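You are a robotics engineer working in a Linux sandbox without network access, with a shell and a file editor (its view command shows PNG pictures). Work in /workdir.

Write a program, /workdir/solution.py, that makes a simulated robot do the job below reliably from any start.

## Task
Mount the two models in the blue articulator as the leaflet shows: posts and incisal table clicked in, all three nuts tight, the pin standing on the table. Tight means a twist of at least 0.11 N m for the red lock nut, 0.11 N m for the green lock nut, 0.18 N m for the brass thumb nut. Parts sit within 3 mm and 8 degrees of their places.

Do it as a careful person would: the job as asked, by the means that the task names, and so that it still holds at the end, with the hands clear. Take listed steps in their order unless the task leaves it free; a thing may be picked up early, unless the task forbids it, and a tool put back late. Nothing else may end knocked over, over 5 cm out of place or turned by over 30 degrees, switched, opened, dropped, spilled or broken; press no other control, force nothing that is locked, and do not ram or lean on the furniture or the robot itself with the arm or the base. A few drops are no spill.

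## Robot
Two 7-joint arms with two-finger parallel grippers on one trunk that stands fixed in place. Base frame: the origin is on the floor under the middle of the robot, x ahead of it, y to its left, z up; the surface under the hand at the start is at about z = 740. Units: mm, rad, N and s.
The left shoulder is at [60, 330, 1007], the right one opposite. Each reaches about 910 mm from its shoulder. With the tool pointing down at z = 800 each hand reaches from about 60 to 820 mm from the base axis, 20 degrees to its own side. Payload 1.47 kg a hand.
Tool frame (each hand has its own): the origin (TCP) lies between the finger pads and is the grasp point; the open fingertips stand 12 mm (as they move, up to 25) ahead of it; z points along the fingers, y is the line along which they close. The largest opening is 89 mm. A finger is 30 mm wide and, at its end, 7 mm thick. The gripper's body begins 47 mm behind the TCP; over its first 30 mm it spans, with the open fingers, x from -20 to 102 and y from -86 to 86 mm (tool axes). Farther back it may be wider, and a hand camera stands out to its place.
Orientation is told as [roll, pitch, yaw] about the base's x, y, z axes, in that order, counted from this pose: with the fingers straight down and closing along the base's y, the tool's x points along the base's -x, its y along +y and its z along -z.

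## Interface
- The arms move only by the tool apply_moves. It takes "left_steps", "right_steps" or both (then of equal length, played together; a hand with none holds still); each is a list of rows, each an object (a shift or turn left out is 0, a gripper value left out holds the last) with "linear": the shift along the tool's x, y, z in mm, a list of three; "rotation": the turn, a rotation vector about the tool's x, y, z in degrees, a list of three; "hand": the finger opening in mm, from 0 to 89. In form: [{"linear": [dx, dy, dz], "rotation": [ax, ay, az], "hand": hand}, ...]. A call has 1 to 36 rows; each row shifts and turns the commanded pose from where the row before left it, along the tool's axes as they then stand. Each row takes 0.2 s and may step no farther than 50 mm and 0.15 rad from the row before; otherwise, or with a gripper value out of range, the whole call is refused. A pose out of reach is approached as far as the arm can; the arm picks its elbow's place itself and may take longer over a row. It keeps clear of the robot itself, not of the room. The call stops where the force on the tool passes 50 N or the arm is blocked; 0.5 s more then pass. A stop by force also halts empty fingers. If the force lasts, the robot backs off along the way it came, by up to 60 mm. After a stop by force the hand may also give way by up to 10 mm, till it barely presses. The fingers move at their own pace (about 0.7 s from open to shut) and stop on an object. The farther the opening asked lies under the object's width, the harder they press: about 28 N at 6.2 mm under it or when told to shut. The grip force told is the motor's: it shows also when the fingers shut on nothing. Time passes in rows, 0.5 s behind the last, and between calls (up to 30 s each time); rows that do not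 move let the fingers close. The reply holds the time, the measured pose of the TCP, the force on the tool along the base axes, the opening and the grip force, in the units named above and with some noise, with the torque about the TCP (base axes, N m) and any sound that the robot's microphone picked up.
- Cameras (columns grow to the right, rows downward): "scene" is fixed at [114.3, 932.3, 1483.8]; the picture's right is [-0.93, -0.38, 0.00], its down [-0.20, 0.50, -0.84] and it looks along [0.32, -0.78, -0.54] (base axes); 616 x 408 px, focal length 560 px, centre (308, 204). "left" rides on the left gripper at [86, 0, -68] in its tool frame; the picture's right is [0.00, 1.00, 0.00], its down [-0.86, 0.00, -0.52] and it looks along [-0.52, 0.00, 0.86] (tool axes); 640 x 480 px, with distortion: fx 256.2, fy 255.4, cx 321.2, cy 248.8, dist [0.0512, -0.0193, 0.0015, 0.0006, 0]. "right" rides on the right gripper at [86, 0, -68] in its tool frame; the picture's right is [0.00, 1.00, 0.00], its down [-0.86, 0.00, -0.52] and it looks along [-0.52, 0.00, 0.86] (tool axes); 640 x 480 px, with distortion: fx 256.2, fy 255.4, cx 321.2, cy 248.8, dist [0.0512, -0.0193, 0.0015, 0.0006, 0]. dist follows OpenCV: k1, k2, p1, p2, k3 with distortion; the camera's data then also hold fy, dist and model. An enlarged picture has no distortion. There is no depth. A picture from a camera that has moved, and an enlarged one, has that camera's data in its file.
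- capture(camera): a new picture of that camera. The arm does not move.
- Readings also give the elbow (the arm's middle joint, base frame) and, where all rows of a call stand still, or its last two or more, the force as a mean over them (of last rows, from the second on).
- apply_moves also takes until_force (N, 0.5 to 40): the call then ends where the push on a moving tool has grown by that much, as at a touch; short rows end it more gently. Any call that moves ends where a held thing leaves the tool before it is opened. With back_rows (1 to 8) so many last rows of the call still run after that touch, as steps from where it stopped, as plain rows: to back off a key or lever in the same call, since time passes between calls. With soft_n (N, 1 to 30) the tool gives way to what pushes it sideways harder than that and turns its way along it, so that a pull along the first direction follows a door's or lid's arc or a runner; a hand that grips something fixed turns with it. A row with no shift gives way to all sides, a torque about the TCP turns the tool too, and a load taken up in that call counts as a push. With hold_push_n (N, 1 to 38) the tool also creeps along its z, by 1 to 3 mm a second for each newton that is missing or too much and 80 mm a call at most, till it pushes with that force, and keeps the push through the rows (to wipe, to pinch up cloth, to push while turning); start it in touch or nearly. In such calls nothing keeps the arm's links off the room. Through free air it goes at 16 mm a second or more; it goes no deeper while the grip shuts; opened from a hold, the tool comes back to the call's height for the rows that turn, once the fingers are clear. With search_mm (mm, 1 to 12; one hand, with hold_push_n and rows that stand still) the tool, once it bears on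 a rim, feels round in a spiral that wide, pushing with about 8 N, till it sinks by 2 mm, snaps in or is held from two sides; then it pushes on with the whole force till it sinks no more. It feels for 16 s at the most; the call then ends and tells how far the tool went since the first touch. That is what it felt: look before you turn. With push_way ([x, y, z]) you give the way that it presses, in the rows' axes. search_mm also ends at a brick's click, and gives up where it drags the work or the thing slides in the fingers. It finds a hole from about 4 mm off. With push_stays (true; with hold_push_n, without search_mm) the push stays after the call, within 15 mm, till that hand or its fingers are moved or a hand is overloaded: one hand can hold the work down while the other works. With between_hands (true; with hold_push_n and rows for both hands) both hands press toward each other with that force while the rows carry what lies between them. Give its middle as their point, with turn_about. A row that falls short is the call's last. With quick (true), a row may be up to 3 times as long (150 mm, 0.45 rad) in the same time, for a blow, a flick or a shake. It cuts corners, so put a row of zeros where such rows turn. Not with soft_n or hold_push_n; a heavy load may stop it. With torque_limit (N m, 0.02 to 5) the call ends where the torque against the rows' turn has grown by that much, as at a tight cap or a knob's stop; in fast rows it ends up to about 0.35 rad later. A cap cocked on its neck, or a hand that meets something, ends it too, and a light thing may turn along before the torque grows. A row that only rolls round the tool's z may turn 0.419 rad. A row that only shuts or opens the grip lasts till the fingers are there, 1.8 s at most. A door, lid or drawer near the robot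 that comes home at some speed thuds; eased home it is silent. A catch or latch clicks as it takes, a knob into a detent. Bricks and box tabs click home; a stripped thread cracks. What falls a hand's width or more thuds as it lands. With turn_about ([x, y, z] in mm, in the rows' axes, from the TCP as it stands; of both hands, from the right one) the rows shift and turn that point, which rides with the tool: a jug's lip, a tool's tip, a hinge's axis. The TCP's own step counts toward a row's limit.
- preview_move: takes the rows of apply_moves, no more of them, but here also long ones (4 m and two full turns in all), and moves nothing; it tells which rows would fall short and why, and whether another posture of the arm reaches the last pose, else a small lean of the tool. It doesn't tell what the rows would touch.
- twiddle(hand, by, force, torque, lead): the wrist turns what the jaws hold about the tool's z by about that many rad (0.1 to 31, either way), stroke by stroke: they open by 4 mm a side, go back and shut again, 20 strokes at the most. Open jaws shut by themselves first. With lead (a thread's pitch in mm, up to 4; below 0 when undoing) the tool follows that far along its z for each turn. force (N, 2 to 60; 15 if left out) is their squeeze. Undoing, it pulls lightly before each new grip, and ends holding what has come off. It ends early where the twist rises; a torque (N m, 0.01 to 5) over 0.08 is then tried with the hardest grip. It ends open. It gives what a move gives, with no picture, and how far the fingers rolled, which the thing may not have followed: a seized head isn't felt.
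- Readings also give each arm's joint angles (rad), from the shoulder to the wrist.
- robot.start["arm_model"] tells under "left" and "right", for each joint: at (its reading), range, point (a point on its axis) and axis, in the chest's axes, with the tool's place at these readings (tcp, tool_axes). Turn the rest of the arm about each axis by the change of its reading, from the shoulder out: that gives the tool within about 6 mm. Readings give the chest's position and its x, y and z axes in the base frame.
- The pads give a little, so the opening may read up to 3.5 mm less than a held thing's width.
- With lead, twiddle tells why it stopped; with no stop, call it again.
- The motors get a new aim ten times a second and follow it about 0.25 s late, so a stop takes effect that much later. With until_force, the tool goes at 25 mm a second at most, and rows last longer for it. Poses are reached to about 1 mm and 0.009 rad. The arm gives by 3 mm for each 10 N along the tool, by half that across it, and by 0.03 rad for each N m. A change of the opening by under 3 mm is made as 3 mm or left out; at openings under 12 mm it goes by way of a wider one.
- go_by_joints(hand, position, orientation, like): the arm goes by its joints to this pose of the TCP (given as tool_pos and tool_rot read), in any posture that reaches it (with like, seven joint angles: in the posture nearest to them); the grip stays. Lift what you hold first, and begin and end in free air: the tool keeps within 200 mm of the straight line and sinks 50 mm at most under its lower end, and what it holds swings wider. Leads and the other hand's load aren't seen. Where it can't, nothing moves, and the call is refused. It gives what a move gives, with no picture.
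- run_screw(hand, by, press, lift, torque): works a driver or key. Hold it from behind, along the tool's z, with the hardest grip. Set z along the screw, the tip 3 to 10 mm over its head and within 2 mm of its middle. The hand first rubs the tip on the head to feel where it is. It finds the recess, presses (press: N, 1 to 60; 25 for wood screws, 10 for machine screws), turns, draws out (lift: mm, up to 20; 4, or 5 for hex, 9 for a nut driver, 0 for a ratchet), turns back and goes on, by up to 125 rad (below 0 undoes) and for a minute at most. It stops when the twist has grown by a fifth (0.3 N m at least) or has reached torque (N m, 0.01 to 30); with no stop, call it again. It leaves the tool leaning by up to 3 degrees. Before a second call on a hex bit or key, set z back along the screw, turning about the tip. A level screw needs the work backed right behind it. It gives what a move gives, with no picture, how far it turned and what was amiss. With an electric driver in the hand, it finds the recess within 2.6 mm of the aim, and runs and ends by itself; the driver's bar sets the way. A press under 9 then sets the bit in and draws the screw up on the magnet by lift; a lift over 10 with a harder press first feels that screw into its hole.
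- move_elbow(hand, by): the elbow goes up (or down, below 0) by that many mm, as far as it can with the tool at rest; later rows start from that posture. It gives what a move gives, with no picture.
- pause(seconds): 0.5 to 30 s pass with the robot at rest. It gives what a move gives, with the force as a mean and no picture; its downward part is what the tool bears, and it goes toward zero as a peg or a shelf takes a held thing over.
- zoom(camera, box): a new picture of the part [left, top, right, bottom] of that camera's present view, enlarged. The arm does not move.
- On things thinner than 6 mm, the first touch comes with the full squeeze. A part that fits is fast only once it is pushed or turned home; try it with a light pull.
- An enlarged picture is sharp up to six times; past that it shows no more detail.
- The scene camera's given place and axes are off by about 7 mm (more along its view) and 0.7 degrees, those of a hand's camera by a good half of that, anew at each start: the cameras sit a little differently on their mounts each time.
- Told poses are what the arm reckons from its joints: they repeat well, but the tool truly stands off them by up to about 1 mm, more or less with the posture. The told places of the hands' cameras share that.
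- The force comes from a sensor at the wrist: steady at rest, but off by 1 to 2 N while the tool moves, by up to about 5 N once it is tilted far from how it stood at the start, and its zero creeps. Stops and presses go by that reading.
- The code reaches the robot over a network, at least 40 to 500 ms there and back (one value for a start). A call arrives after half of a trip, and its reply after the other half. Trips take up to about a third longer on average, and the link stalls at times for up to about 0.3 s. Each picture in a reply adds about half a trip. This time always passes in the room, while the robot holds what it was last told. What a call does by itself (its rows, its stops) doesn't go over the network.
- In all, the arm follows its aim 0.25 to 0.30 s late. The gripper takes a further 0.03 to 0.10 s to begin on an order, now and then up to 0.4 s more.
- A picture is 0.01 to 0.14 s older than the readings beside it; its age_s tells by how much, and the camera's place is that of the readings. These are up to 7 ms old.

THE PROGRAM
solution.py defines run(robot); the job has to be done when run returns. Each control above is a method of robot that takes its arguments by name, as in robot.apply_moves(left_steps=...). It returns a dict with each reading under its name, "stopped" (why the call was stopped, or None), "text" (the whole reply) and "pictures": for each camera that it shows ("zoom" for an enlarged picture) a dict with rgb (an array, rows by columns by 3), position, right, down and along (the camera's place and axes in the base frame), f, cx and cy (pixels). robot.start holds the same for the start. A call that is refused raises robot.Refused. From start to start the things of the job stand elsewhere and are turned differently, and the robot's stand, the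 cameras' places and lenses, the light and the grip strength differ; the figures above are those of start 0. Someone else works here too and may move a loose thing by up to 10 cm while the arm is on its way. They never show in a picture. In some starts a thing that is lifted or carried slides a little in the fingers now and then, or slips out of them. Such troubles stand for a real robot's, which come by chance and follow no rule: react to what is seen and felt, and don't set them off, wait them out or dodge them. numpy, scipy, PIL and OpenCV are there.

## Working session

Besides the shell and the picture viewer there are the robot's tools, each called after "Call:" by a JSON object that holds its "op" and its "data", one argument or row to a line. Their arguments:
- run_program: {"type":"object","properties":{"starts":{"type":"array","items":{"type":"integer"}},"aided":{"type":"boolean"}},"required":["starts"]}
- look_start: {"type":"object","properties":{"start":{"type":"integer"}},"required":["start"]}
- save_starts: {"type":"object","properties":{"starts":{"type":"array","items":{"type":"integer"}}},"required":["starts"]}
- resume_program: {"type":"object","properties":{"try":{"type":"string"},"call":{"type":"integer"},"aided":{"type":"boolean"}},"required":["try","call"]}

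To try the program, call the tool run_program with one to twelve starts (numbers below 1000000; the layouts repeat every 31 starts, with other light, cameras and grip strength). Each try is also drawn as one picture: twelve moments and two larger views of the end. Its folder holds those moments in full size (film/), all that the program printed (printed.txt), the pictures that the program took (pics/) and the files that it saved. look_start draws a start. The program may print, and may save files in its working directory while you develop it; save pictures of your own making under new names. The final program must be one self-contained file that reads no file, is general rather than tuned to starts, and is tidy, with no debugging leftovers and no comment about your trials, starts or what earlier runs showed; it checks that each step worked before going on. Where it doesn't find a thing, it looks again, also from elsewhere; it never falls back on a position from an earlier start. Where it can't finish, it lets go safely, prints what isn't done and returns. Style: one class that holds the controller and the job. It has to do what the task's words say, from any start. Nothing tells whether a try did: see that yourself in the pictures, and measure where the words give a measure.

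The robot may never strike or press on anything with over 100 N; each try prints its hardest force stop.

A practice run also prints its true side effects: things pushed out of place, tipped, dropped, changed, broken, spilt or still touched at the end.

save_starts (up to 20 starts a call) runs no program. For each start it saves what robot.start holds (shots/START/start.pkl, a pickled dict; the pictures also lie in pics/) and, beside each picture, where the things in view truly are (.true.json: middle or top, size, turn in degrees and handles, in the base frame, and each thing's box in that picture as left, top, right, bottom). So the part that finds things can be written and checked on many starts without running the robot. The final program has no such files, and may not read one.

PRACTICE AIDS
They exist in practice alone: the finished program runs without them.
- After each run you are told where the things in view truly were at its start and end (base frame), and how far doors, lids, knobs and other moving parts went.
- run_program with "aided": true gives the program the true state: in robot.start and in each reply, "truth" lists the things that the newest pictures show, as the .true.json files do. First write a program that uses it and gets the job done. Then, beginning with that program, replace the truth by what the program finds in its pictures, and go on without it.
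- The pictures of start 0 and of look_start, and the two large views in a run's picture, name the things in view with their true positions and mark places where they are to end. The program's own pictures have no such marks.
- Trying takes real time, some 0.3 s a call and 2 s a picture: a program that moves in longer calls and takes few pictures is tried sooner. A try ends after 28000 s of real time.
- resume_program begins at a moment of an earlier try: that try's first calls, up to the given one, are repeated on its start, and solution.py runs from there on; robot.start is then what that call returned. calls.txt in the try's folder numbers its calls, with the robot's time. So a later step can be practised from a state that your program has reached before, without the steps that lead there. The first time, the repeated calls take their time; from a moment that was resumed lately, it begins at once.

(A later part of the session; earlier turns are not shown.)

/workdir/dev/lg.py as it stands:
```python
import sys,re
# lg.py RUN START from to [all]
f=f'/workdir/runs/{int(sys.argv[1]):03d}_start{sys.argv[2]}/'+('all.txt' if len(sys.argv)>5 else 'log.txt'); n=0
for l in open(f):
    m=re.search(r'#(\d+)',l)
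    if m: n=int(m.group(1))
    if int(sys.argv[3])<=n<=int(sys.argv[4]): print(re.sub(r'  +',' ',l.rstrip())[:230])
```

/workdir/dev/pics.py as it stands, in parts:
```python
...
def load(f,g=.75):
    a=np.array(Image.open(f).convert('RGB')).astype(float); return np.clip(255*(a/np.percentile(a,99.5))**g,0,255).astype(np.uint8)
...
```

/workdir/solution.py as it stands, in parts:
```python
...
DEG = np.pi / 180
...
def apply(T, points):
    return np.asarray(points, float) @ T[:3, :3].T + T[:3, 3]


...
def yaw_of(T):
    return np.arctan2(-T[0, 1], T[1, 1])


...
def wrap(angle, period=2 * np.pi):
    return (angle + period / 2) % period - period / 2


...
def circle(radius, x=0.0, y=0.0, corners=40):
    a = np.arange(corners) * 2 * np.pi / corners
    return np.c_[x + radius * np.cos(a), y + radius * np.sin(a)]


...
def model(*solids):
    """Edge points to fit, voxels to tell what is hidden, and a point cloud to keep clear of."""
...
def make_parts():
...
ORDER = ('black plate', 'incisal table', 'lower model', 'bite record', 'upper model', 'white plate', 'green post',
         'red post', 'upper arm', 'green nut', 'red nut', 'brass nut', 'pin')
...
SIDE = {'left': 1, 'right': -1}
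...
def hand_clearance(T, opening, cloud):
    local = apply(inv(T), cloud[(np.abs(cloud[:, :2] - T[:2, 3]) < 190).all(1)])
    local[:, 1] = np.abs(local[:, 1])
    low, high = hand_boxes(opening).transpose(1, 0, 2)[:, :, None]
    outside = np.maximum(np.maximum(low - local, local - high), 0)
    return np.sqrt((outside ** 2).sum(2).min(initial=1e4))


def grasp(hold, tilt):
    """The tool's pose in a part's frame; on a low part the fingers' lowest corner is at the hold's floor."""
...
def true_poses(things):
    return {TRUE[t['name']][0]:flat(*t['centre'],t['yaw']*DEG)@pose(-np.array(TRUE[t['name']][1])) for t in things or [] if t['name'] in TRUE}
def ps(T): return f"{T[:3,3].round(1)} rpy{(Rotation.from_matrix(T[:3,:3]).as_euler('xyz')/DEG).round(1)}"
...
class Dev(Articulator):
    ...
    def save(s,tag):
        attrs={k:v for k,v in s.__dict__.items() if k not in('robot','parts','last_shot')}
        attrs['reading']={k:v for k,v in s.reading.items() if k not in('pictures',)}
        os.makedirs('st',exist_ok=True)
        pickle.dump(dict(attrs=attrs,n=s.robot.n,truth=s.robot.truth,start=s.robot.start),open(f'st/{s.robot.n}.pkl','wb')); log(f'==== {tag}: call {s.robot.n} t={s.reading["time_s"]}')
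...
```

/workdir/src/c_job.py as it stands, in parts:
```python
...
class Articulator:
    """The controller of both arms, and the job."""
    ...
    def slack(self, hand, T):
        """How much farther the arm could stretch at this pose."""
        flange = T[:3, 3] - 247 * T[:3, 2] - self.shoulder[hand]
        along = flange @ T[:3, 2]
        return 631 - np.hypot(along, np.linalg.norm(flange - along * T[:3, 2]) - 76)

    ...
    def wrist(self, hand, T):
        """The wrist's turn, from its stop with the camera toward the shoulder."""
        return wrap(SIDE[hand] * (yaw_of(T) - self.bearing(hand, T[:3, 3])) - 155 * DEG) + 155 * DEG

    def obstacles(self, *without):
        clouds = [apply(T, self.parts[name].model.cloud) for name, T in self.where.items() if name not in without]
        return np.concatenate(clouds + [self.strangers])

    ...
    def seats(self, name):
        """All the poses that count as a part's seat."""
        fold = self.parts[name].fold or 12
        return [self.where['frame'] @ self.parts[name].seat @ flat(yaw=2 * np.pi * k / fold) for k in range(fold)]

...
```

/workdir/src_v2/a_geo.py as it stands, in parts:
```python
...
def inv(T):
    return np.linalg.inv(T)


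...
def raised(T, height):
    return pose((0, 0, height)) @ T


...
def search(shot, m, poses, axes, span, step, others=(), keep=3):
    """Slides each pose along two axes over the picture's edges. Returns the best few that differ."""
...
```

View /tmp/m.png

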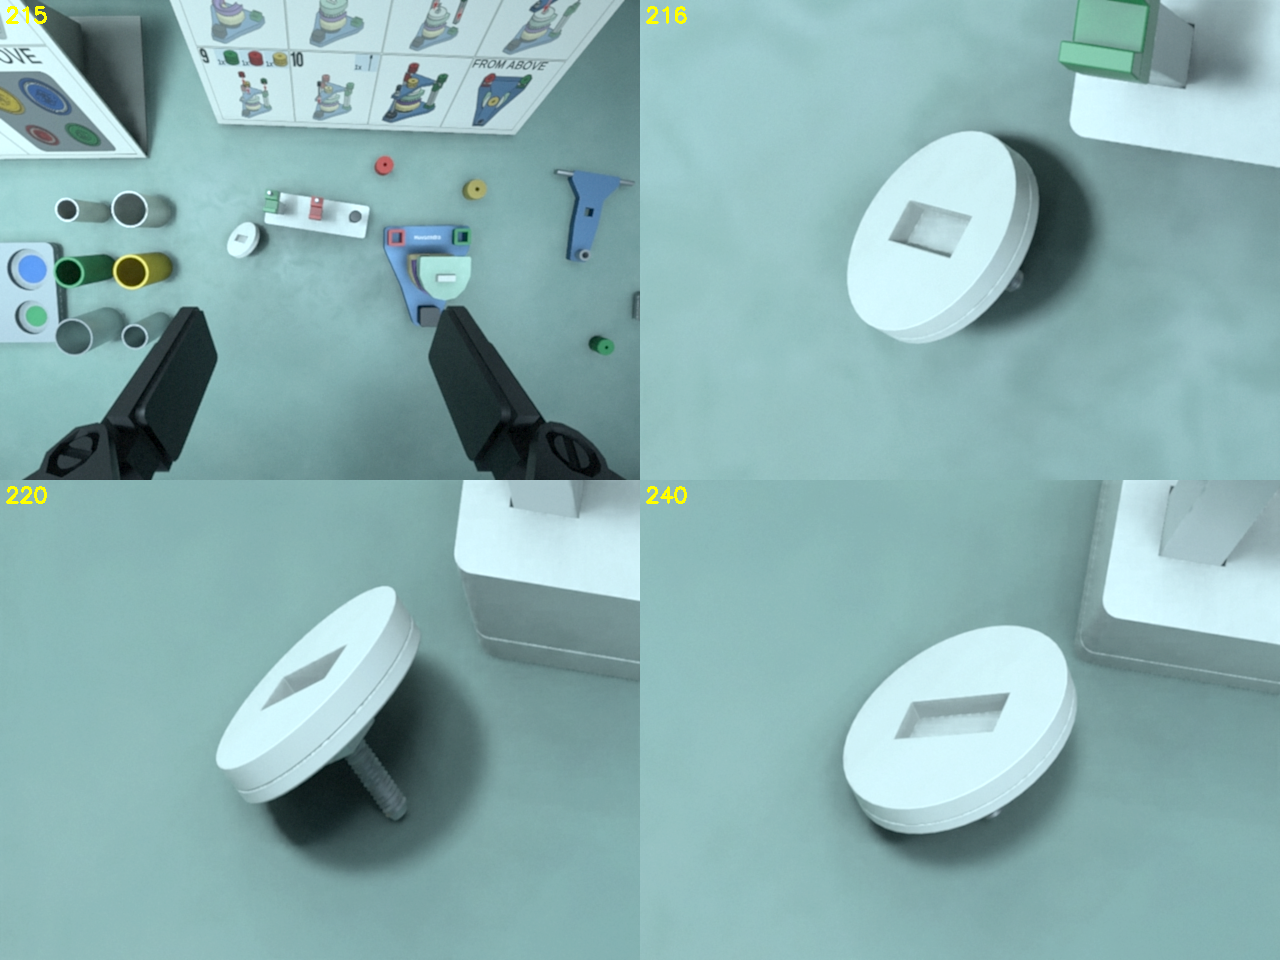

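```bash
cd /workdir; grep -l "#266 t=497.6" runs/021_*/all.txt; grep -h -B2 -A1 "#266 t=497.6" runs/021_*/all.txt | cut -c1-200; echo; python3 dev/lg.py 22 39 104 146 | cut -c1-175; echo; grep -E "measure frame|====" runs/022_start36/log.txt | awk '/====/{print; next}{k=$5" "$6; if(1) print}' | sed 's/  */ /g' | cut -c1-90 | python3 -c "
import sys,re
last=None
for l in sys.stdin:
    m=re.search(r'\[ ?([\d.]+) +(-?[\d.]+) .*rpy\[.* (-?[\d.]+) ?\]',l)
    if not m: print(l.strip()); continue
    v=[float(x) for x in m.groups()]
    if last is None or max(abs(a-b) for a,b in zip(v,last))>2: print('   ',l.strip()); last=v
" | tail -22
```

```text
 #106 t=209.6 r until_force=5 [559.1, -143.7, 785.2] F [0.1, -0.1, 0.5] w 28.1 | stopped in row 7 (right hand): TOUCH;
 #107 t=212.4 r hold_push_n=7.8 soft_n=1 [559.6, -143.3, 785.2] F [0.4, -0.4, 7.5] w 28.1 |
 offset [1.2 0.1 5.1] rpy[-0.2 0.1 -0.2] F[ 0.4 -0.4 7.5] bias -0.2
 #110 held incisal table 0.88 change [ 0.2 -0.1 0.2] rpy[ 0. -0.4 -0.1] w=28.1 err[-0.5 0.7 -0.5] 0
 #111 measure frame 0.74 [ 619.5 -138.6 740.3] rpy[ 0. -0.1 -85.5] d=[-0.2 0.1 0.3] err[ 0. -0.1 0.8] -1
 #114 t=222.9 r until_force=5 [559.2, -143.1, 785.1] F [0.4, 0.1, 0.1] w 28.1 | stopped in row 6 (right hand): TOUCH;
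 #115 t=225.8 r hold_push_n=8.1 soft_n=1 [559.8, -142.6, 785.0] F [-0.4, -1.0, 9.4] w 28.1 |
 offset [1.2 0.5 5.1] rpy[-0.2 0.2 -0.2] F[-0.4 -1. 9.4] bias 0.1
!! search incisal table
 #116 t=242.8 r hold_push_n=10.1 search_mm=4 [552.4, -135.9, 780.5] F [-7.2, -1.4, 10.3] w 28.1 | the right tool went since the first touch: [-7.6, 6.7, -4.7]
 #117 t=245.6 r hold_push_n=8.1 soft_n=1 [551.9, -136.0, 780.5] F [-1.2, -0.2, 9.5] w 28.1 |
 offset [-5.2 7.6 0.6] rpy[-0.5 -1.7 -0.6] F[-1.2 -0.2 9.5] bias 0.1
 #120 held incisal table 0.85 change [ 0.1 -0. 0.1] rpy[ 0.1 -0. 0. ] w=28.1 err[-0.4 -0.3 -0.2] -1 tilt 1
 #121 measure frame 0.73 [ 614.2 -135.8 740.1] rpy[ 0. -0.1 -89.1] d=[-3.2 -5.1 0.1] err[-0.3 -0.9 0.6] -0
 #124 t=256.7 r until_force=5 [554.0, -136.4, 785.2] F [0.4, 0.0, 0.5] w 28.1 | stopped in row 6 (right hand): TOUCH;
 #125 t=259.5 r hold_push_n=8.2 soft_n=1 [554.8, -136.1, 785.1] F [0.6, -0.7, 7.8] w 28.1 |
 offset [1.8 0.5 5.3] rpy[-0.1 0.2 -0.4] F[ 0.6 -0.7 7.8] bias 0.2
!! search incisal table
 #126 t=271.7 r hold_push_n=10.2 search_mm=4 [544.2, -134.3, 780.4] F [1.1, -0.9, 2.2] w 28.1 | the right tool went since the first touch: [-10.9, 1.8, -4.7] / stopped in row 
 #127 t=274.6 r hold_push_n=8.2 soft_n=1 [544.5, -134.2, 780.2] F [-0.6, -1.4, 9.3] w 28.1 |
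 offset [-7.8 2.4 0.4] rpy[-0.4 -1.3 -0.1] F[-0.6 -1.4 9.3] bias 0.2
 #130 held incisal table 0.87 change [ 0. -0. 0.1] rpy[-0.2 0. -0.2] w=28.1 err[-0.4 0.4 -0.8] -1 tilt 1
 #131 measure frame 0.73 [ 606.7 -135.2 740.3] rpy[ 0.1 -0.1 -90.5] d=[-0.8 -7.5 0.3] err[ 0.2 -0.1 0.8] -0
 #134 t=285.7 r until_force=5 [546.8, -135.0, 784.9] F [0.4, -0.3, 0.9] w 28.1 | stopped in row 7 (right hand): TOUCH;
 #135 t=288.5 r hold_push_n=8.1 soft_n=1 [547.1, -134.7, 784.9] F [0.5, -1.0, 8.1] w 28.1 |
 offset [ 1.6 -0.1 5.2] rpy[ 0.1 -0. 0.2] F[ 0.5 -1. 8.1] bias 0.1
!! search incisal table
 #136 t=305.5 r hold_push_n=10.1 search_mm=4 [547.2, -134.4, 784.4] F [-0.8, -3.7, 9.6] w 28.1 | the right tool went since the first touch: [0.1, 0.4, -0.3]
 #137 t=308.4 r hold_push_n=8.1 soft_n=1 [547.2, -134.4, 784.5] F [0.8, -1.0, 8.3] w 28.1 |
 offset [1.7 0.4 4.8] rpy[ 0.4 -0. -0.2] F[ 0.8 -1. 8.3] bias 0.1
 #140 held incisal table 0.84 change [-0.3 0. 0.1] rpy[-0.1 0.4 -0. ] w=28.1 err[-0.4 0.9 -0.6] -1 tilt 1
 #141 measure frame 0.73 [ 606.7 -134.7 740. ] rpy[ 0. -0.1 -90.6] d=[-0.5 -0. 0. ] err[0.2 0.4 0.5] -1
 #144 t=319.9 r until_force=5 [545.2, -133.7, 780.1] F [0.4, -0.6, 0.8] w 28.1 | stopped in row 10 (right hand): TOUCH;
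 #145 t=322.7 r hold_push_n=8.2 soft_n=1 [545.2, -133.6, 779.9] F [-0.9, -1.1, 8.6] w 28.1 |
 offset [-0.2 0.3 0.3] rpy[-0.2 -0.3 0. ] F[-0.9 -1.1 8.6] bias 0.2

    #29 measure frame 0.74 [571. -88.6 737.9] rpy[ 0.4 0.5 -91.5] d=[-4.2 -3.3 -2.1] err[ 1.4
    #33 measure frame 0.70 [561.4 -91.8 745.6] rpy[ -0.1 -0.2 -91.9] d=[-1. -8. 5.7] err[-8.1
    #36 measure frame 0.81 [568.4 -89.1 747.8] rpy[ 0. -0.3 -91.9] d=[-2.9 7. 2.2] err[-1.1 4
    #39 measure frame 0.78 [574.1 -90.2 746.8] rpy[ -0.1 -0.1 -91.9] d=[ 0.9 5.7 -0.9] err[4.
    #41 measure frame 0.76 [571.3 -96.7 748.4] rpy[ 0. -0.1 -91.9] d=[ 6.6 -2.6 1.5] err[ 1.8
    #43 measure frame 0.73 [ 566.8 -100.7 746. ] rpy[ 0.1 0. -91.9] d=[ 4.1 -4.3 -2.4] err[-2
    #48 measure frame 0.73 [568.8 -93.2 741.6] rpy[ 0. -0.3 -91.8] d=[ 0.2 -1.2 1.6] err[-0.7
==== black plate: call 70 t=139.6
==== incisal table: call 103 t=198.1
==== lower model: call 143 t=270.9
==== bite record: call 165 t=307.4
==== upper model: call 185 t=340.7
==== white plate: call 205 t=373.6
==== green post: call 236 t=431.1
    #268 measure frame 0.28 [573.6 -97.1 740.1] rpy[ 0.1 0. -98.9] d=[3.5 4.4 0.1] err[1.2 7.
    #269 measure frame 0.59 [ 572.5 -105.1 740.4] rpy[ 0.3 0. -98.9] d=[11.6 3.5 0.4] err[ 0.
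==== red post: call 271 t=499.3
==== upper arm: call 302 t=554.6
==== green nut: call 322 t=593.1
==== red nut: call 366 t=808.4
==== brass nut: call 410 t=1024.3
==== pin: call 460 t=1268.2
```

```bash
cd /workdir; python3 dev/lg.py 22 36 244 270 all | sed 's/ M \[.*//' | cut -c1-170;  python3 dev/lg.py 22 36 244 270 | grep -E "offset|felt" | cut -c1-120; echo; grep -h -B4 -A3 "#266 t=497.6" runs/02*/all.txt | sed 's/ M \[.*//' | cut -c1-200;  grep -l "#266 t=497.6" runs/02*/all.txt; echo; for f in runs/02[012]_*/log.txt; do python3 - $f <<'E'
import sys,re
name=None; out=[]; first=True
for l in open(sys.argv[1]):
    if l.startswith('===='): name=l[5:].split(':')[0]; first=True
    m=re.match(r'\s+offset \[([^\]]*)\]',l)
    if m and first:
        first=False; print(name.replace(' ','_'),*m.group(1).split())
E
done | python3 -c "
import sys,collections
D=collections.defaultdict(list)
for l in sys.stdin:
    n,x,y,z=l.split(); D[n].append((float(x),float(y),float(z)))
import numpy as np
for n,v in D.items():
    v=np.array(v); med=np.median(v[:,2]); print(n,'mean',v[:,:2].mean(0).round(1),'sd',v[:,:2].std(0).round(1),'z',med,'stuck',[tuple(a) for a in v.tolist() if a[2]>med+2])
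"
```

```text
 #244 t=446.9 l [617.2, -139.7, 871.2] F [0.4, -0.3, -0.8] w 14.0 |
 #247 t=449.1 l [618.0, -140.0, 871.1] F [0.1, -0.1, -0.3] w 14.0 |
 #248 t=451.8 l until_force=7 [617.6, -140.4, 839.9] F [0.1, -0.2, -0.4] w 14.0 |
 #249 t=456.3 l until_force=5 [618.1, -141.1, 818.2] F [0.3, -1.0, 0.4] w 14.0 | stopped in row 19 (left hand): TOUCH;
 #250 t=459.0 l hold_push_n=7.6 soft_n=1 [618.1, -141.3, 818.1] F [-0.1, -0.3, 7.2] w 14.0 |
 #251 t=460.9 l [618.1, -141.1, 818.3] F [0.4, -0.1, 0.0] w 21.2 |
 #252 t=462.7 l [617.3, -140.0, 846.5] F [0.4, -0.2, -0.1] w 21.2 |
 #253 t=464.4 l [616.6, -140.3, 881.4] F [0.2, -0.1, 0.0] w 21.2 |
 #254 t=466.4 l [616.7, -140.2, 881.3] F [0.3, -0.2, 0.0] w 88.8 |
 #255 t=471.1 l [460.3, 530.7, 986.9] F [0.1, -0.2, 0.0] w 88.8 |
 #256 t=474.7 r [619.4, -141.6, 895.5] F [0.4, 0.3, -0.2] w 88.4 |
 #257 t=476.0 r [619.4, -141.6, 895.5] F [0.4, 0.5, -0.3] w 88.4 |
 #258 t=478.0 r [619.3, -141.6, 895.4] F [0.2, 0.4, -0.2] w 8.5 |
 #259 t=478.9 r [619.3, -141.6, 895.4] F [0.3, 0.5, -0.4] w 8.5 |
 #260 t=481.6 r until_force=7 [619.4, -141.5, 866.7] F [0.0, 0.5, -0.3] w 8.5 |
 #261 t=485.0 r until_force=5 [620.1, -141.0, 852.3] F [0.2, 0.3, 0.7] w 8.5 | stopped in row 13 (right hand): TOUCH;
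 #262 t=487.8 r hold_push_n=11.7 soft_n=2 [621.6, -140.8, 852.1] F [-1.0, -0.1, 11.1] w 8.5 |
 #263 t=490.5 r hold_push_n=21.7 soft_n=2 [622.2, -140.5, 851.9] F [-2.2, -0.7, 21.3] w 4.4 |
 #264 t=493.2 r hold_push_n=30.7 soft_n=2 [620.8, -141.3, 850.7] F [-2.2, -0.3, 30.8] w 4.4 | heard: snap
 #265 t=496.0 r hold_push_n=1.0 soft_n=2 [617.7, -143.4, 851.2] F [2.7, 0.9, 1.1] w 4.4 |
 #266 t=497.6 r [617.0, -143.1, 886.3] F [0.1, 0.4, -0.2] w 7.2 | stopped in row 5 (right hand): the held thing left the tool; the commanded pose is now the measured one
 #267 t=499.3 r [617.0, -143.1, 921.1] F [0.2, 0.5, -0.5] w 88.4 |
 offset [0.2 0.5 1.3] rpy[ 0.1 0.1 -0.1] F[-0.1 -0.3 7.2] bias -0.4
 top felt green post [ 2.1 0.1 -1.7] rpy[ 0.3 -0.1 0.2]

   #262 t=487.8 r  hold_push_n=11.7 soft_n=2 [621.6, -140.8, 852.1] F [-1.0, -0.1, 11.1] w 8.5 | 
   #263 t=490.5 r  hold_push_n=21.7 soft_n=2 [622.2, -140.5, 851.9] F [-2.2, -0.7, 21.3] w 4.4 | 
   #264 t=493.2 r  hold_push_n=30.7 soft_n=2 [620.8, -141.3, 850.7] F [-2.2, -0.3, 30.8] w 4.4 | heard: snap
   #265 t=496.0 r  hold_push_n=1.0 soft_n=2 [617.7, -143.4, 851.2] F [2.7, 0.9, 1.1] w 4.4 | 
   #266 t=497.6 r  [617.0, -143.1, 886.3] F [0.1, 0.4, -0.2] w 7.2 | stopped in row 5 (right hand): the held thing left the tool; the commanded pose is now the measured one
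   #267 t=499.3 r  [617.0, -143.1, 921.1] F [0.2, 0.5, -0.5] w 88.4 | 
   #272 t=503.5 r  [701.1, 9.9, 893.0] F [0.5, 0.3, -0.4] w 88.4 | 
   #274 t=505.6 r  [701.1, 9.5, 892.9] F [0.5, 0.2, 0.0] w 25.2 | 
runs/022_start36/all.txt

black_plate mean [-0.1  0. ] sd [0.5 0.8] z 0.0 stuck [(-1.8, -1.4, 5.0), (-0.6, 2.6, 4.5)]
incisal_table mean [0.1 0.3] sd [0.5 0.5] z 1.1 stuck [(-0.1, 0.3, 3.8), (1.2, 0.1, 5.1), (0.9, 0.1, 5.6)]
lower_model mean [-0.   0.7] sd [0.4 0.8] z -0.1 stuck []
bite_record mean [-0.2  0.9] sd [0.4 0.4] z -0.4 stuck []
upper_model mean [-0.3  0.5] sd [0.5 0.6] z -0.2 stuck []
white_plate mean [0.2 0.2] sd [0.6 0.9] z 4.1 stuck []
green_post mean [0.  0.5] sd [0.4 0.5] z 1.45 stuck [(0.5, -0.8, 17.4), (0.4, 1.1, 17.4), (-1.0, -0.4, 17.7)]
red_post mean [0.1 0.6] sd [0.6 0.7] z 1.85 stuck [(-1.6, 0.4, 17.3), (1.4, 1.0, 27.1), (0.9, 1.9, 17.5), (0.4, 1.8, 17.9), (0.5, 1.1, 17.1)]
upper_arm mean [-0.2  0.7] sd [0.3 0.5] z 0.5 stuck [(-0.4, 0.3, 6.4), (-0.7, 1.1, 6.6), (-0.7, -0.2, 6.5), (0.3, 0.5, 6.4), (-0.5, 1.6, 6.5)]
green_nut mean [ 0. -0.] sd [0.3 0.4] z 5.0 stuck [(-0.1, -0.7, 8.9)]
red_nut mean [0.1 0.1] sd [0.2 0.6] z 5.0 stuck [(-0.0, 2.1, 12.1)]
brass_nut mean [-0.1 -0.2] sd [0.5 0.5] z 6.6 stuck [(-0.4, -0.9, 14.5), (-0.2, -0.4, 14.7), (-0.7, 0.3, 14.7), (-0.2, -0.3, 14.4), (-0.5, 0.1, 14.4)]
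pin mean [0.2 0.3] sd [0.9 0.6] z 0.5 stuck []
```

```bash
cd /workdir; export OMP_NUM_THREADS=1; grep -n "def approach" -A12 src_v1/c_job.py | head -16; grep -h "hold_push_n=\(2[0-9]\|3[0-9]\)" runs/022_*/all.txt | grep -o "w [0-9.]*" | sort | uniq -c | sort -k3 -n | tr '\n' ' '; cat > dev/off.py <<'E'
import sys,pickle,glob
sys.path.insert(0,'/workdir'); sys.path.insert(0,'/workdir/dev')
from solution import *
from PIL import Image
def state(run,start,n=None):
    fs=sorted(glob.glob(f'/workdir/runs/{run:03d}_start{start}/st/*.pkl'),key=lambda f:int(f.split('/')[-1][:-4]))
    f=fs[-1] if n is None else [f for f in fs if int(f.split('/')[-1][:-4])<=n][-1]
    d=pickle.load(open(f,'rb')); a=Articulator(SimpleNamespace(start=d['start']))
    for k,v in d['attrs'].items(): setattr(a,k,v)
    a.truth=d['truth']; return a
def topview(a,extra=(),out='/tmp/m.png'):
    im=np.full((730,1200,3),255,np.uint8)
    def dots(P,c):
        for x,y,z in P[np.argsort(P[:,2])]: cv2.circle(im,(int(540-y),int(1000-x)),2,c or (255,int(max(0,220-3*(z-740))),0),-1)
    dots(a.strangers,None)
    for n,T in a.where.items(): dots(apply(T,a.parts[n].model.cloud),(0,0,200))
    for P in extra: dots(P,(0,160,0))
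    Image.fromarray(im[100:,100:1100]).save(out)
E
python3 - <<'E'
import sys; sys.path.insert(0,'/workdir/dev')
from off import *
a=state(22,46); print(ps(a.where['upper arm'])); topview(a)
p=a.parts['upper arm']; cloud=a.obstacles('upper arm')
for h in p.grips+p.spare[:2]:
    T=a.where['upper arm']@grasp(h,0); print(h.turn/DEG,[ (round(a.slack(k,T)),round(a.wrist(k,T)/DEG)) for k in SIDE],hand_clearance(T,h.width+12,cloud))
E
```

```text
60:    def approach(self, hand, goal, height):
61-        """Sinks to a height over the goal, and takes out the lag that the joints have on their way down."""
62-        self.line(hand, raised(goal, height + 6), 15)
63-        stopped = self.line(hand, raised(goal, height), 3, rest=2)
64-        miss = inv(raised(goal, height)) @ self.tool(hand)
65-        self.aim[hand] = raised(goal, height) @ pose(0.8 * miss[:3, 3], 0.8 * turn_of(miss))
66-        return stopped
67-
68-    def grip(self, hand, opening):
69-        self.play(hand, [], grip=opening, rest=3)
70-
71-    def slack(self, hand, T):
72-        """How much farther the arm could stretch at this pose."""
      2 w 4.4       2 w 7.0       4 w 7.1       4 w 7.2       1 w 7.3       6 w 7.5       5 w 7.6       4 w 7.7       1 w 7.8       1 w 7.9      11 w 8.0       6 w 8.1       1 w 8.3       4 w 8.4       2 w 8.5       1 w 8.8 [ 663.8 -188.2  740. ] rpy[  0.    0.  -80.9]
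90.0 [(-91, 50), (84, 4)] 62.111650547070084
270.0 [(-91, 230), (84, 184)] 14.921241949533572
0.0 [(-50, 323), (148, 95)] 56.15228909628388
29.999999999999996 [(-50, -7), (148, 65)] 67.54090833947009
```

View /tmp/m.png

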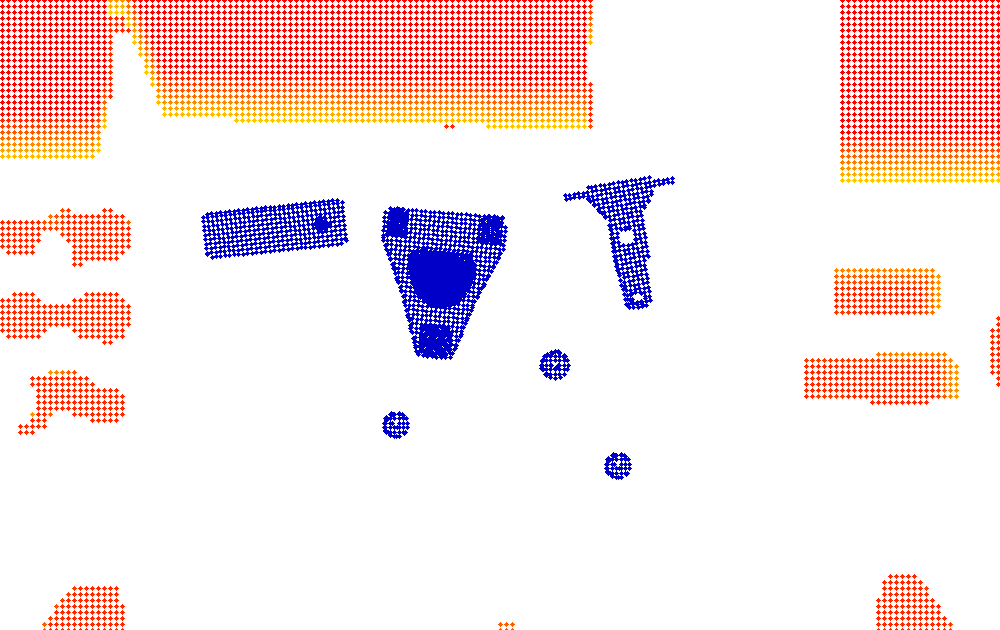

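```bash
cd /workdir; export OMP_NUM_THREADS=1; python3 - <<'E'
import sys; sys.path.insert(0,'/workdir/dev')
from off import *
a=state(22,46); p=a.parts['upper arm']; cloud=a.obstacles('upper arm'); S=a.strangers
for h in p.grips:
  for lean in (0,8,16):
    T=a.seats('upper arm')[0]@grasp(h,lean*DEG); print(h.turn/DEG,lean,[ (round(a.slack(k,T)),round(a.slack(k,raised(T,40))),round(a.wrist(k,T)/DEG)) for k in SIDE],round(hand_clearance(T,h.width+7,S),1),{n:round(hand_clearance(T,h.width+7,apply(W,a.parts[n].model.cloud)),1) for n,W in a.where.items() if hand_clearance(T,h.width+7,apply(W,a.parts[n].model.cloud))<8})
print(S[(S[:,0]<790)&(S[:,0]>760)&(np.abs(S[:,1]+10)<8)].round().tolist())
for n in a.mounted: print(n,ps(inv(a.where['frame'])@a.where[n]))
E
```

```text
90.0 0 [(47, 40, 26), (48, 41, 35)] 100.0 {'upper model': np.float64(6.7), 'white plate': np.float64(0.0)}
90.0 8 [(15, 8, 26), (19, 12, 35)] 100.0 {'white plate': np.float64(1.2)}
90.0 16 [(-16, -23, 26), (-10, -17, 35)] 100.0 {'upper model': np.float64(7.5), 'white plate': np.float64(0.8)}
270.0 0 [(47, 40, 206), (48, 41, 215)] 97.6 {'upper model': np.float64(6.7), 'white plate': np.float64(0.0)}
270.0 8 [(77, 71, 206), (75, 69, 215)] 100.0 {'upper model': np.float64(6.7), 'white plate': np.float64(0.0)}
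270.0 16 [(106, 100, 206), (101, 96, 215)] 100.0 {'upper model': np.float64(6.7), 'white plate': np.float64(0.0)}
[[774.0, -12.0, 800.0], [774.0, -6.0, 800.0], [780.0, -12.0, 751.0], [780.0, -6.0, 751.0], [786.0, -12.0, 760.0], [786.0, -6.0, 760.0], [774.0, -12.0, 743.0], [774.0, -6.0, 743.0], [780.0, -12.0, 743.0], [780.0, -6.0, 743.0], [774.0, -12.0, 752.0], [774.0, -6.0, 752.0], [786.0, -12.0, 752.0], [786.0, -6.0, 752.0], [774.0, -12.0, 761.0], [774.0, -6.0, 761.0], [774.0, -12.0, 770.0], [774.0, -6.0, 770.0], [774.0, -12.0, 779.0], [774.0, -6.0, 779.0], [774.0, -12.0, 788.0], [774.0, -6.0, 788.0], [774.0, -12.0, 797.0], [774.0, -6.0, 797.0]]
black plate [-0.2 -0.3 12. ] rpy[  -0.4   -0.  -179.7]
incisal table [ -0.  -62.2  11.6] rpy[-0.  -0.3 90.8]
lower model [ 0.1  0.7 20.4] rpy[-0.4  0.3 -0.1]
bite record [-0.4  0.3 40.4] rpy[-0.  -0.4  0.4]
upper model [ 1.3 -1.6 47.4] rpy[-4.3 -0.6  1.1]
white plate [ 0.5  0.1 70.1] rpy[-0.2  4.  89. ]
green post [46.3 50.1  4.7] rpy[-0.2 -0.2  0.1]
red post [-46.   50.5   5. ] rpy[ 0.3 -0.2  0.1]
```

```bash
cd /workdir; python3 dev/lg.py 22 46 160 225 | grep -v "t=.*TOUCH" | cut -c1-150; grep -h -A0 -E "measure (upper model|white plate|bite record|lower model) 0\.[5-9].* (7[6-9][0-9]|8[0-9][0-9])\.[0-9 ]\] rpy" runs/02[012]_*/log.txt | python3 -c "
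import sys,re,collections,numpy as np
D=collections.defaultdict(list)
for l in sys.stdin:
    m=re.search(r'measure ([a-z ]+) 0.*rpy\[([^\]]*)\] d=\[([^\]]*)\]',l)
    r=np.array(m.group(2).split(),float); d=np.array(m.group(3).split(),float); D[m.group(1)].append((np.hypot(*r[:2]),*d))
for n,v in D.items():
    v=np.array(v); print(n,len(v),'tilt',np.sort(v[:,0])[-5:].round(1),'mean',v[:,1:].mean(0).round(1),'sd',v[:,1:].std(0).round(1),'max',np.abs(v[:,1:]).max(0))
"
```

```text
 #161 held bite record 0.56 change [ 0.2 -0.5 0.3] rpy[ 0. -0.4 -0.5] w=64.0 err[ 0. 0.1 -0.1] -0
 #162 measure frame 0.77 [621.1 0.5 739.7] rpy[ 0.1 -0.2 -95. ] d=[-0.4 -0.3 -0.3] err[-0.4 0.1 0.2] 0
 #166 t=314.4 r hold_push_n=7.7 soft_n=1 [632.9, -0.3, 801.3] F [-0.1, 0.4, 6.9] w 64.0 |
 offset [-0.2 0.4 -0.2] rpy[ 0.2 -0.4 0. ] F[-0.1 0.4 6.9] bias -0.3
 #171 measure frame 0.76 [621.2 0.1 739.7] rpy[ 0.1 -0.2 -94.9] d=[ 0.4 0.1 -0.3] err[-0.3 -0.3 0.1] 0
 #172 measure bite record 0.63 [621.5 0.5 780.4] rpy[ -0. -0.4 -94.6] d=[-0.4 0.3 0.1] err[-0.3 -0.2 0.4] -1
==== upper model: call 172 t=321.3
PICK upper model left lean 0 cost 9
 #176 measure upper model 0.66 [585.1 246.1 739.8] rpy[ -0. -0.1 -162.9] d=[-1.5 -0.5 -0.2] err[-0.1 0. -0.2] 0
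 #183 held upper model 0.58 change [ 0.9 -0.3 0. ] rpy[ 0.3 -0.6 -0.1] w=62.4 err[-0.3 -0.4 -0.2] 1
 #184 measure frame 0.73 [621.1 -0. 739.9] rpy[ 0.1 -0. -94.5] d=[ 0.2 0. -0.1] err[-0.4 -0.5 0.3] 1
 #188 t=357.1 l hold_push_n=8.1 soft_n=1 [631.8, -2.2, 819.3] F [0.3, -0.1, 6.7] w 62.4 |
 offset [ 1.3 -1.6 1.5] rpy[-0.4 -0.5 -0.1] F[ 0.3 -0.1 6.7] bias 0.1
 #193 measure frame 0.73 [621.1 -0.1 739.9] rpy[ 0.1 -0. -94.5] d=[ 0.1 -0. -0.1] err[-0.4 -0.6 0.4] 1
 #194 measure upper model 0.64 [619.4 -1.3 787.4] rpy[ -4.3 -0.6 -93.3] d=[ 1.3 -1.6 1.7] err[-0.6 -0.2 0.5] 1 tilt 5
==== white plate: call 194 t=364.4
PICK white plate left lean 0 cost 34
 #196 measure white plate 0.68 [721. 281.4 739.7] rpy[-0. -0. 90.6] d=[ 0.1 -0.4 -0.3] err[-0. -0.6 -0.3] 1
 #203 held white plate 0.66 change [-0.2 -0.6 -0.4] rpy[0. 0. 0.] w=52.0 err[-0.2 0.5 -0.2] 1
 #204 measure frame 0.70 [621.3 -0.1 739.8] rpy[ -0. -0.1 -94.4] d=[-0. 0.2 -0.2] err[-0.2 -0.6 0.3] 1
 #208 t=396.6 l hold_push_n=8.4 soft_n=1 [622.1, -0.8, 839.6] F [-0.3, 0.3, 7.8] w 52.0 |
 offset [0.5 1.2 5.7] rpy[ 0.7 -0.1 0.1] F[-0.3 0.3 7.8] bias 0.4
 #211 held white plate 0.65 change [ 0.1 -0. 0.1] rpy[-0.1 -0.5 -0.2] w=52.0 err[-0.4 -0.1 -0. ] 0
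 #212 measure frame 0.73 [621. -0.2 739.7] rpy[ 0.2 -0.1 -94.5] d=[ 0.1 -0.2 -0.3] err[-0.5 -0.7 0.1] 1
 #216 t=413.0 l hold_push_n=8.6 soft_n=1 [621.6, -0.6, 834.6] F [-0.3, 0.0, 7.9] w 52.0 |
 offset [ 0.4 -0.4 0.9] rpy[-0.3 -0.2 -0.5] F[-0.3 0. 7.9] bias 0.6
 #221 measure frame 0.73 [621. -0.1 739.8] rpy[ 0.1 0. -94.5] d=[-0.1 -0. -0.2] err[-0.5 -0.6 0.3] 1
 #222 measure white plate 0.70 [621.1 -0.6 810.1] rpy[-0.2 4. -5.5] d=[ 0.1 -0.5 1. ] err[-0.8 -0.7 0.1] -0 tilt 4
==== green post: call 222 t=420.3
PICK green post left lean 8 cost 22
 #224 measure green post 0.78 [666.3 217. 746.5] rpy[ -0.2 -0.1 -84. ] d=[0.1 0.6 0.1] err[ 0.5 -0.6 0.4] -0Traceback (most recent call last):
  File "<string>", line 6, in <module>
    r=np.array(m.group(2).split(),float); d=np.array(m.group(3).split(),float); D[m.group(1)].append((np.hypot(*r[:2]),*d))
               ^^^^^^^
AttributeError: 'NoneType' object has no attribute 'group'
```

```bash
cd /workdir; python3 dev/lg.py 22 46 182 188 all | sed 's/| stopped.*;//' | cut -c1-170; python3 dev/lg.py 22 39 103 107 all | sed 's/| stopped.*;//' | cut -c1-170; python3 dev/lg.py 22 39 132 135 all | sed 's/| stopped.*;//' | cut -c1-170;  python3 dev/lg.py 22 39 142 145 all | sed 's/| stopped.*;//' | cut -c1-170; grep -h -E "measure (upper model|white plate|bite record|lower model) 0\.[5-9].* (7[6-9][0-9]|8[0-9][0-9])\.[0-9 ]\] rpy" runs/02[012]_*/log.txt | python3 -c "
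import sys,re,collections,numpy as np
D=collections.defaultdict(list)
for l in sys.stdin:
    m=re.search(r'measure ([a-z ]+) 0.*rpy\[([^\]]*)\] d=\[([^\]]*)\]',l)
    r=np.array(m.group(2).split(),float); d=np.array(m.group(3).split(),float); D[m.group(1)].append((np.hypot(*r[:2]),*d))
for n,v in D.items():
    v=np.array(v); print(n,len(v),'tilt',np.sort(v[:,0])[-5:].round(1),'mean',v[:,1:].mean(0).round(1),'sd',v[:,1:].std(0).round(1),'max',np.abs(v[:,1:]).max(0))
"
```

```text
 #182 t=344.5 l [631.6, -2.8, 873.1] F [0.0, -0.1, -0.2] w 62.4 | M [0.02, 0.01, 0.01] [ 0.4 0.8 0.2 1.2 -0.2 1.2 0.5]
 #185 t=347.4 l [632.2, -1.9, 872.7] F [0.0, 0.1, 0.0] w 62.4 | M [-0.01, 0.01, 0.01] [ 0.4 0.8 0.2 1.2 -0.2 1.2 0.5]
 #186 t=351.7 l until_force=7 [631.7, -1.1, 827.4] F [0.0, -0.1, 0.1] w 62.4 | M [0.03, 0.0, 0.0] [ 0.4 0.8 0.2 1.2 -0.2 1.1 0.6]
 #187 t=354.4 l until_force=5 [631.3, -2.0, 820.6] F [-0.3, -0.2, 1.1] w 62.4  M [0.02, 0.05, 0.0] [ 0.4 0.8 0.2 1.2 -0.2 1.1 0.6]
 #188 t=357.1 l hold_push_n=8.1 soft_n=1 [631.8, -2.2, 819.3] F [0.3, -0.1, 6.7] w 62.4 | M [-0.02, 0.18, 0.01] [ 0.4 0.8 0.2 1.2 -0.2 1.1 0.6]
 #104 t=203.7 r [558.6, -144.0, 833.9] F [0.7, 0.0, 0.1] w 28.1 | M [0.0, 0.09, -0.01] [-0.2 0.4 0.6 1.9 -0.3 0.9 0.5]
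 #105 t=207.4 r until_force=7 [558.9, -143.8, 789.8] F [0.2, 0.1, -0.2] w 28.1 | M [0.0, 0.03, 0.0] [-0.2 0.5 0.5 2. -0.4 0.8 0.5]
 #106 t=209.6 r until_force=5 [559.1, -143.7, 785.2] F [0.1, -0.1, 0.5] w 28.1  M [0.0, 0.02, 0.0] [-0.1 0.5 0.5 2. -0.4 0.8 0.5]
 #107 t=212.4 r hold_push_n=7.8 soft_n=1 [559.6, -143.3, 785.2] F [0.4, -0.4, 7.5] w 28.1 | M [0.03, 0.07, 0.0] [-0.1 0.5 0.5 2. -0.4 0.8 0.5]
 #132 t=279.9 r [545.8, -134.8, 835.0] F [0.6, -0.2, -0.1] w 28.1 | M [0.04, 0.08, 0.0] [-0.1 0.4 0.5 2. -0.2 0.8 0.5]
 #133 t=283.6 r until_force=7 [546.8, -134.7, 789.5] F [0.7, -0.2, 0.1] w 28.1 | M [0.05, 0.1, 0.0] [-0.1 0.5 0.5 2. -0.3 0.7 0.6]
 #134 t=285.7 r until_force=5 [546.8, -135.0, 784.9] F [0.4, -0.3, 0.9] w 28.1  M [0.05, 0.11, 0.01] [-0.1 0.5 0.5 2. -0.3 0.7 0.6]
 #135 t=288.5 r hold_push_n=8.1 soft_n=1 [547.1, -134.7, 784.9] F [0.5, -1.0, 8.1] w 28.1 | M [0.07, 0.15, 0.01] [-0.1 0.5 0.5 2. -0.3 0.7 0.6]
 #142 t=313.4 r [545.8, -133.4, 834.6] F [0.5, -0.3, -0.1] w 28.1 | M [0.06, 0.07, 0.0] [-0. 0.4 0.5 2. -0.2 0.8 0.6]
 #143 t=317.1 r until_force=7 [544.6, -133.6, 789.0] F [0.7, -0.3, 0.2] w 28.1 | M [0.06, 0.1, 0.0] [-0. 0.5 0.4 2. -0.3 0.7 0.6]
 #144 t=319.9 r until_force=5 [545.2, -133.7, 780.1] F [0.4, -0.6, 0.8] w 28.1  M [0.1, 0.08, 0.0] [-0. 0.5 0.4 2. -0.3 0.7 0.6]
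 #145 t=322.7 r hold_push_n=8.2 soft_n=1 [545.2, -133.6, 779.9] F [-0.9, -1.1, 8.6] w 28.1 | M [0.12, 0.14, 0.0] [-0. 0.5 0.4 2. -0.3 0.7 0.6]
lower model 17 tilt [0.9 0.9 0.9 1.  1.2] mean [-0.1  0.3 -0.1] sd [0.4 0.5 0.2] max [0.7 0.9 0.5]
bite record 17 tilt [0.5 0.6 0.6 0.8 3.3] mean [-0.3  0.8  0.2] sd [0.3 0.3 0.3] max [0.8 1.2 1. ]
upper model 17 tilt [0.5 0.5 0.6 0.6 4.3] mean [-0.1  0.6  0.2] sd [0.4 0.6 0.4] max [1.3 1.6 1.7]
white plate 16 tilt [0.2 0.2 0.3 0.3 4. ] mean [-0.   0.2 -0.4] sd [0.7 0.6 0.5] max [1.3 1.1 1.1]
```

```bash
cd /workdir; export OMP_NUM_THREADS=1; cat > dev/ends.py <<'E'
import sys,glob,pickle
sys.path.insert(0,'/workdir')
from solution import *
P=make_parts()
for r in sys.argv[1:]:
  for d in sorted(glob.glob(f'/workdir/runs/{int(r):03d}_*')):
    n=max(int(f.split('/')[-1][:-4]) for f in glob.glob(d+'/shots/*.pkl')); th=pickle.load(open(f'{d}/shots/{n}.pkl','rb'))['truth']
    W=true_poses(th.values()); out=d.split('start')[1]+':'
    for k in ORDER:
        T=inv(P[k].seat)@inv(W['frame'])@W[k]; a=wrap(yaw_of(T),2*np.pi/P[k].fold)/DEG if P[k].fold else 0
        if np.linalg.norm(T[:3,3])>1.7 or abs(a)>3.5 or k in('upper model','white plate'): out+=f' {k} {T[:3,3].round(1).tolist()} {a:.0f};'
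    print(out[:260])
print(th['white mounting plate'])
E
python3 dev/ends.py 20 21 22 | grep -v -E "^(35|46)"
```

```text
0: upper model [0.7, 0.5, 0.8] -5; white plate [0.7, 0.5, 0.4] -5;
1: bite record [0.1, -0.7, 0.2] -4; upper model [-0.5, 0.5, 0.8] -5; white plate [-0.6, -0.5, 0.4] -4;
14: upper model [-0.4, -0.1, 0.8] -5; white plate [-1.1, 0.1, 0.4] -5; upper arm [-1.5, 0.4, 1.0] 0;
2: upper model [-0.0, -0.5, 0.8] -5; white plate [-0.1, 0.5, 0.4] -5;
3: upper model [-0.1, -0.5, 0.8] -4; white plate [-0.2, -0.5, 0.4] -6;
36: upper model [1.1, 0.7, 0.8] -4; white plate [1.0, -0.3, 0.4] -6; upper arm [1.4, 0.2, 1.0] -1;
37: bite record [1.8, 0.6, 0.2] -4; upper model [2.1, 0.9, 0.8] -5; white plate [1.9, 0.9, 0.4] -5; upper arm [1.4, 0.2, 1.0] -1; brass nut [1.9, 0.9, 1.0] 0; pin [1.5, 1.1, 0.5] 0;
38: upper model [1.2, -0.5, 0.8] -4; white plate [2.2, -0.6, 0.4] -5; upper arm [1.9, -1.1, 1.0] 0; brass nut [2.2, -0.6, 1.0] 0; pin [2.0, -0.6, 0.5] 0;
39: upper model [1.0, -0.5, 0.8] -5; white plate [0.9, 0.5, 0.4] -5;
40: upper model [-0.7, 0.5, 0.8] -4; white plate [0.2, 0.5, 0.4] -4;
41: upper model [0.1, 0.5, 0.8] -5; white plate [0.0, 0.5, 0.4] -5;
42: upper model [0.6, 0.5, 0.8] -5; white plate [1.6, 0.4, 0.4] -6; brass nut [1.6, 0.4, 1.0] 0;
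43: bite record [-0.7, 0.3, 0.2] -4; upper model [-0.8, 0.5, 0.8] -6; white plate [-0.9, 0.5, 0.4] -4; upper arm [-1.0, 1.0, 1.0] 0;
44: upper model [1.4, -0.3, 0.8] -4; white plate [1.3, -0.3, 0.4] -5; pin [1.7, 0.3, 0.5] 0;
45: upper model [-0.3, 0.8, 0.8] 0; white plate [-0.3, -0.2, 0.4] 0; brass nut [92.3, -18.4, -84.0] 0; pin [-194.4, 190.3, -20.5] 0;
{'name': 'white mounting plate', 'centre': [623.0, -1.0, 825.0], 'size': [52.0, 52.0, 30.0], 'yaw': -95.0, 'tilt': 4, 'foot_top_z': [808.0, 842.0]}
```

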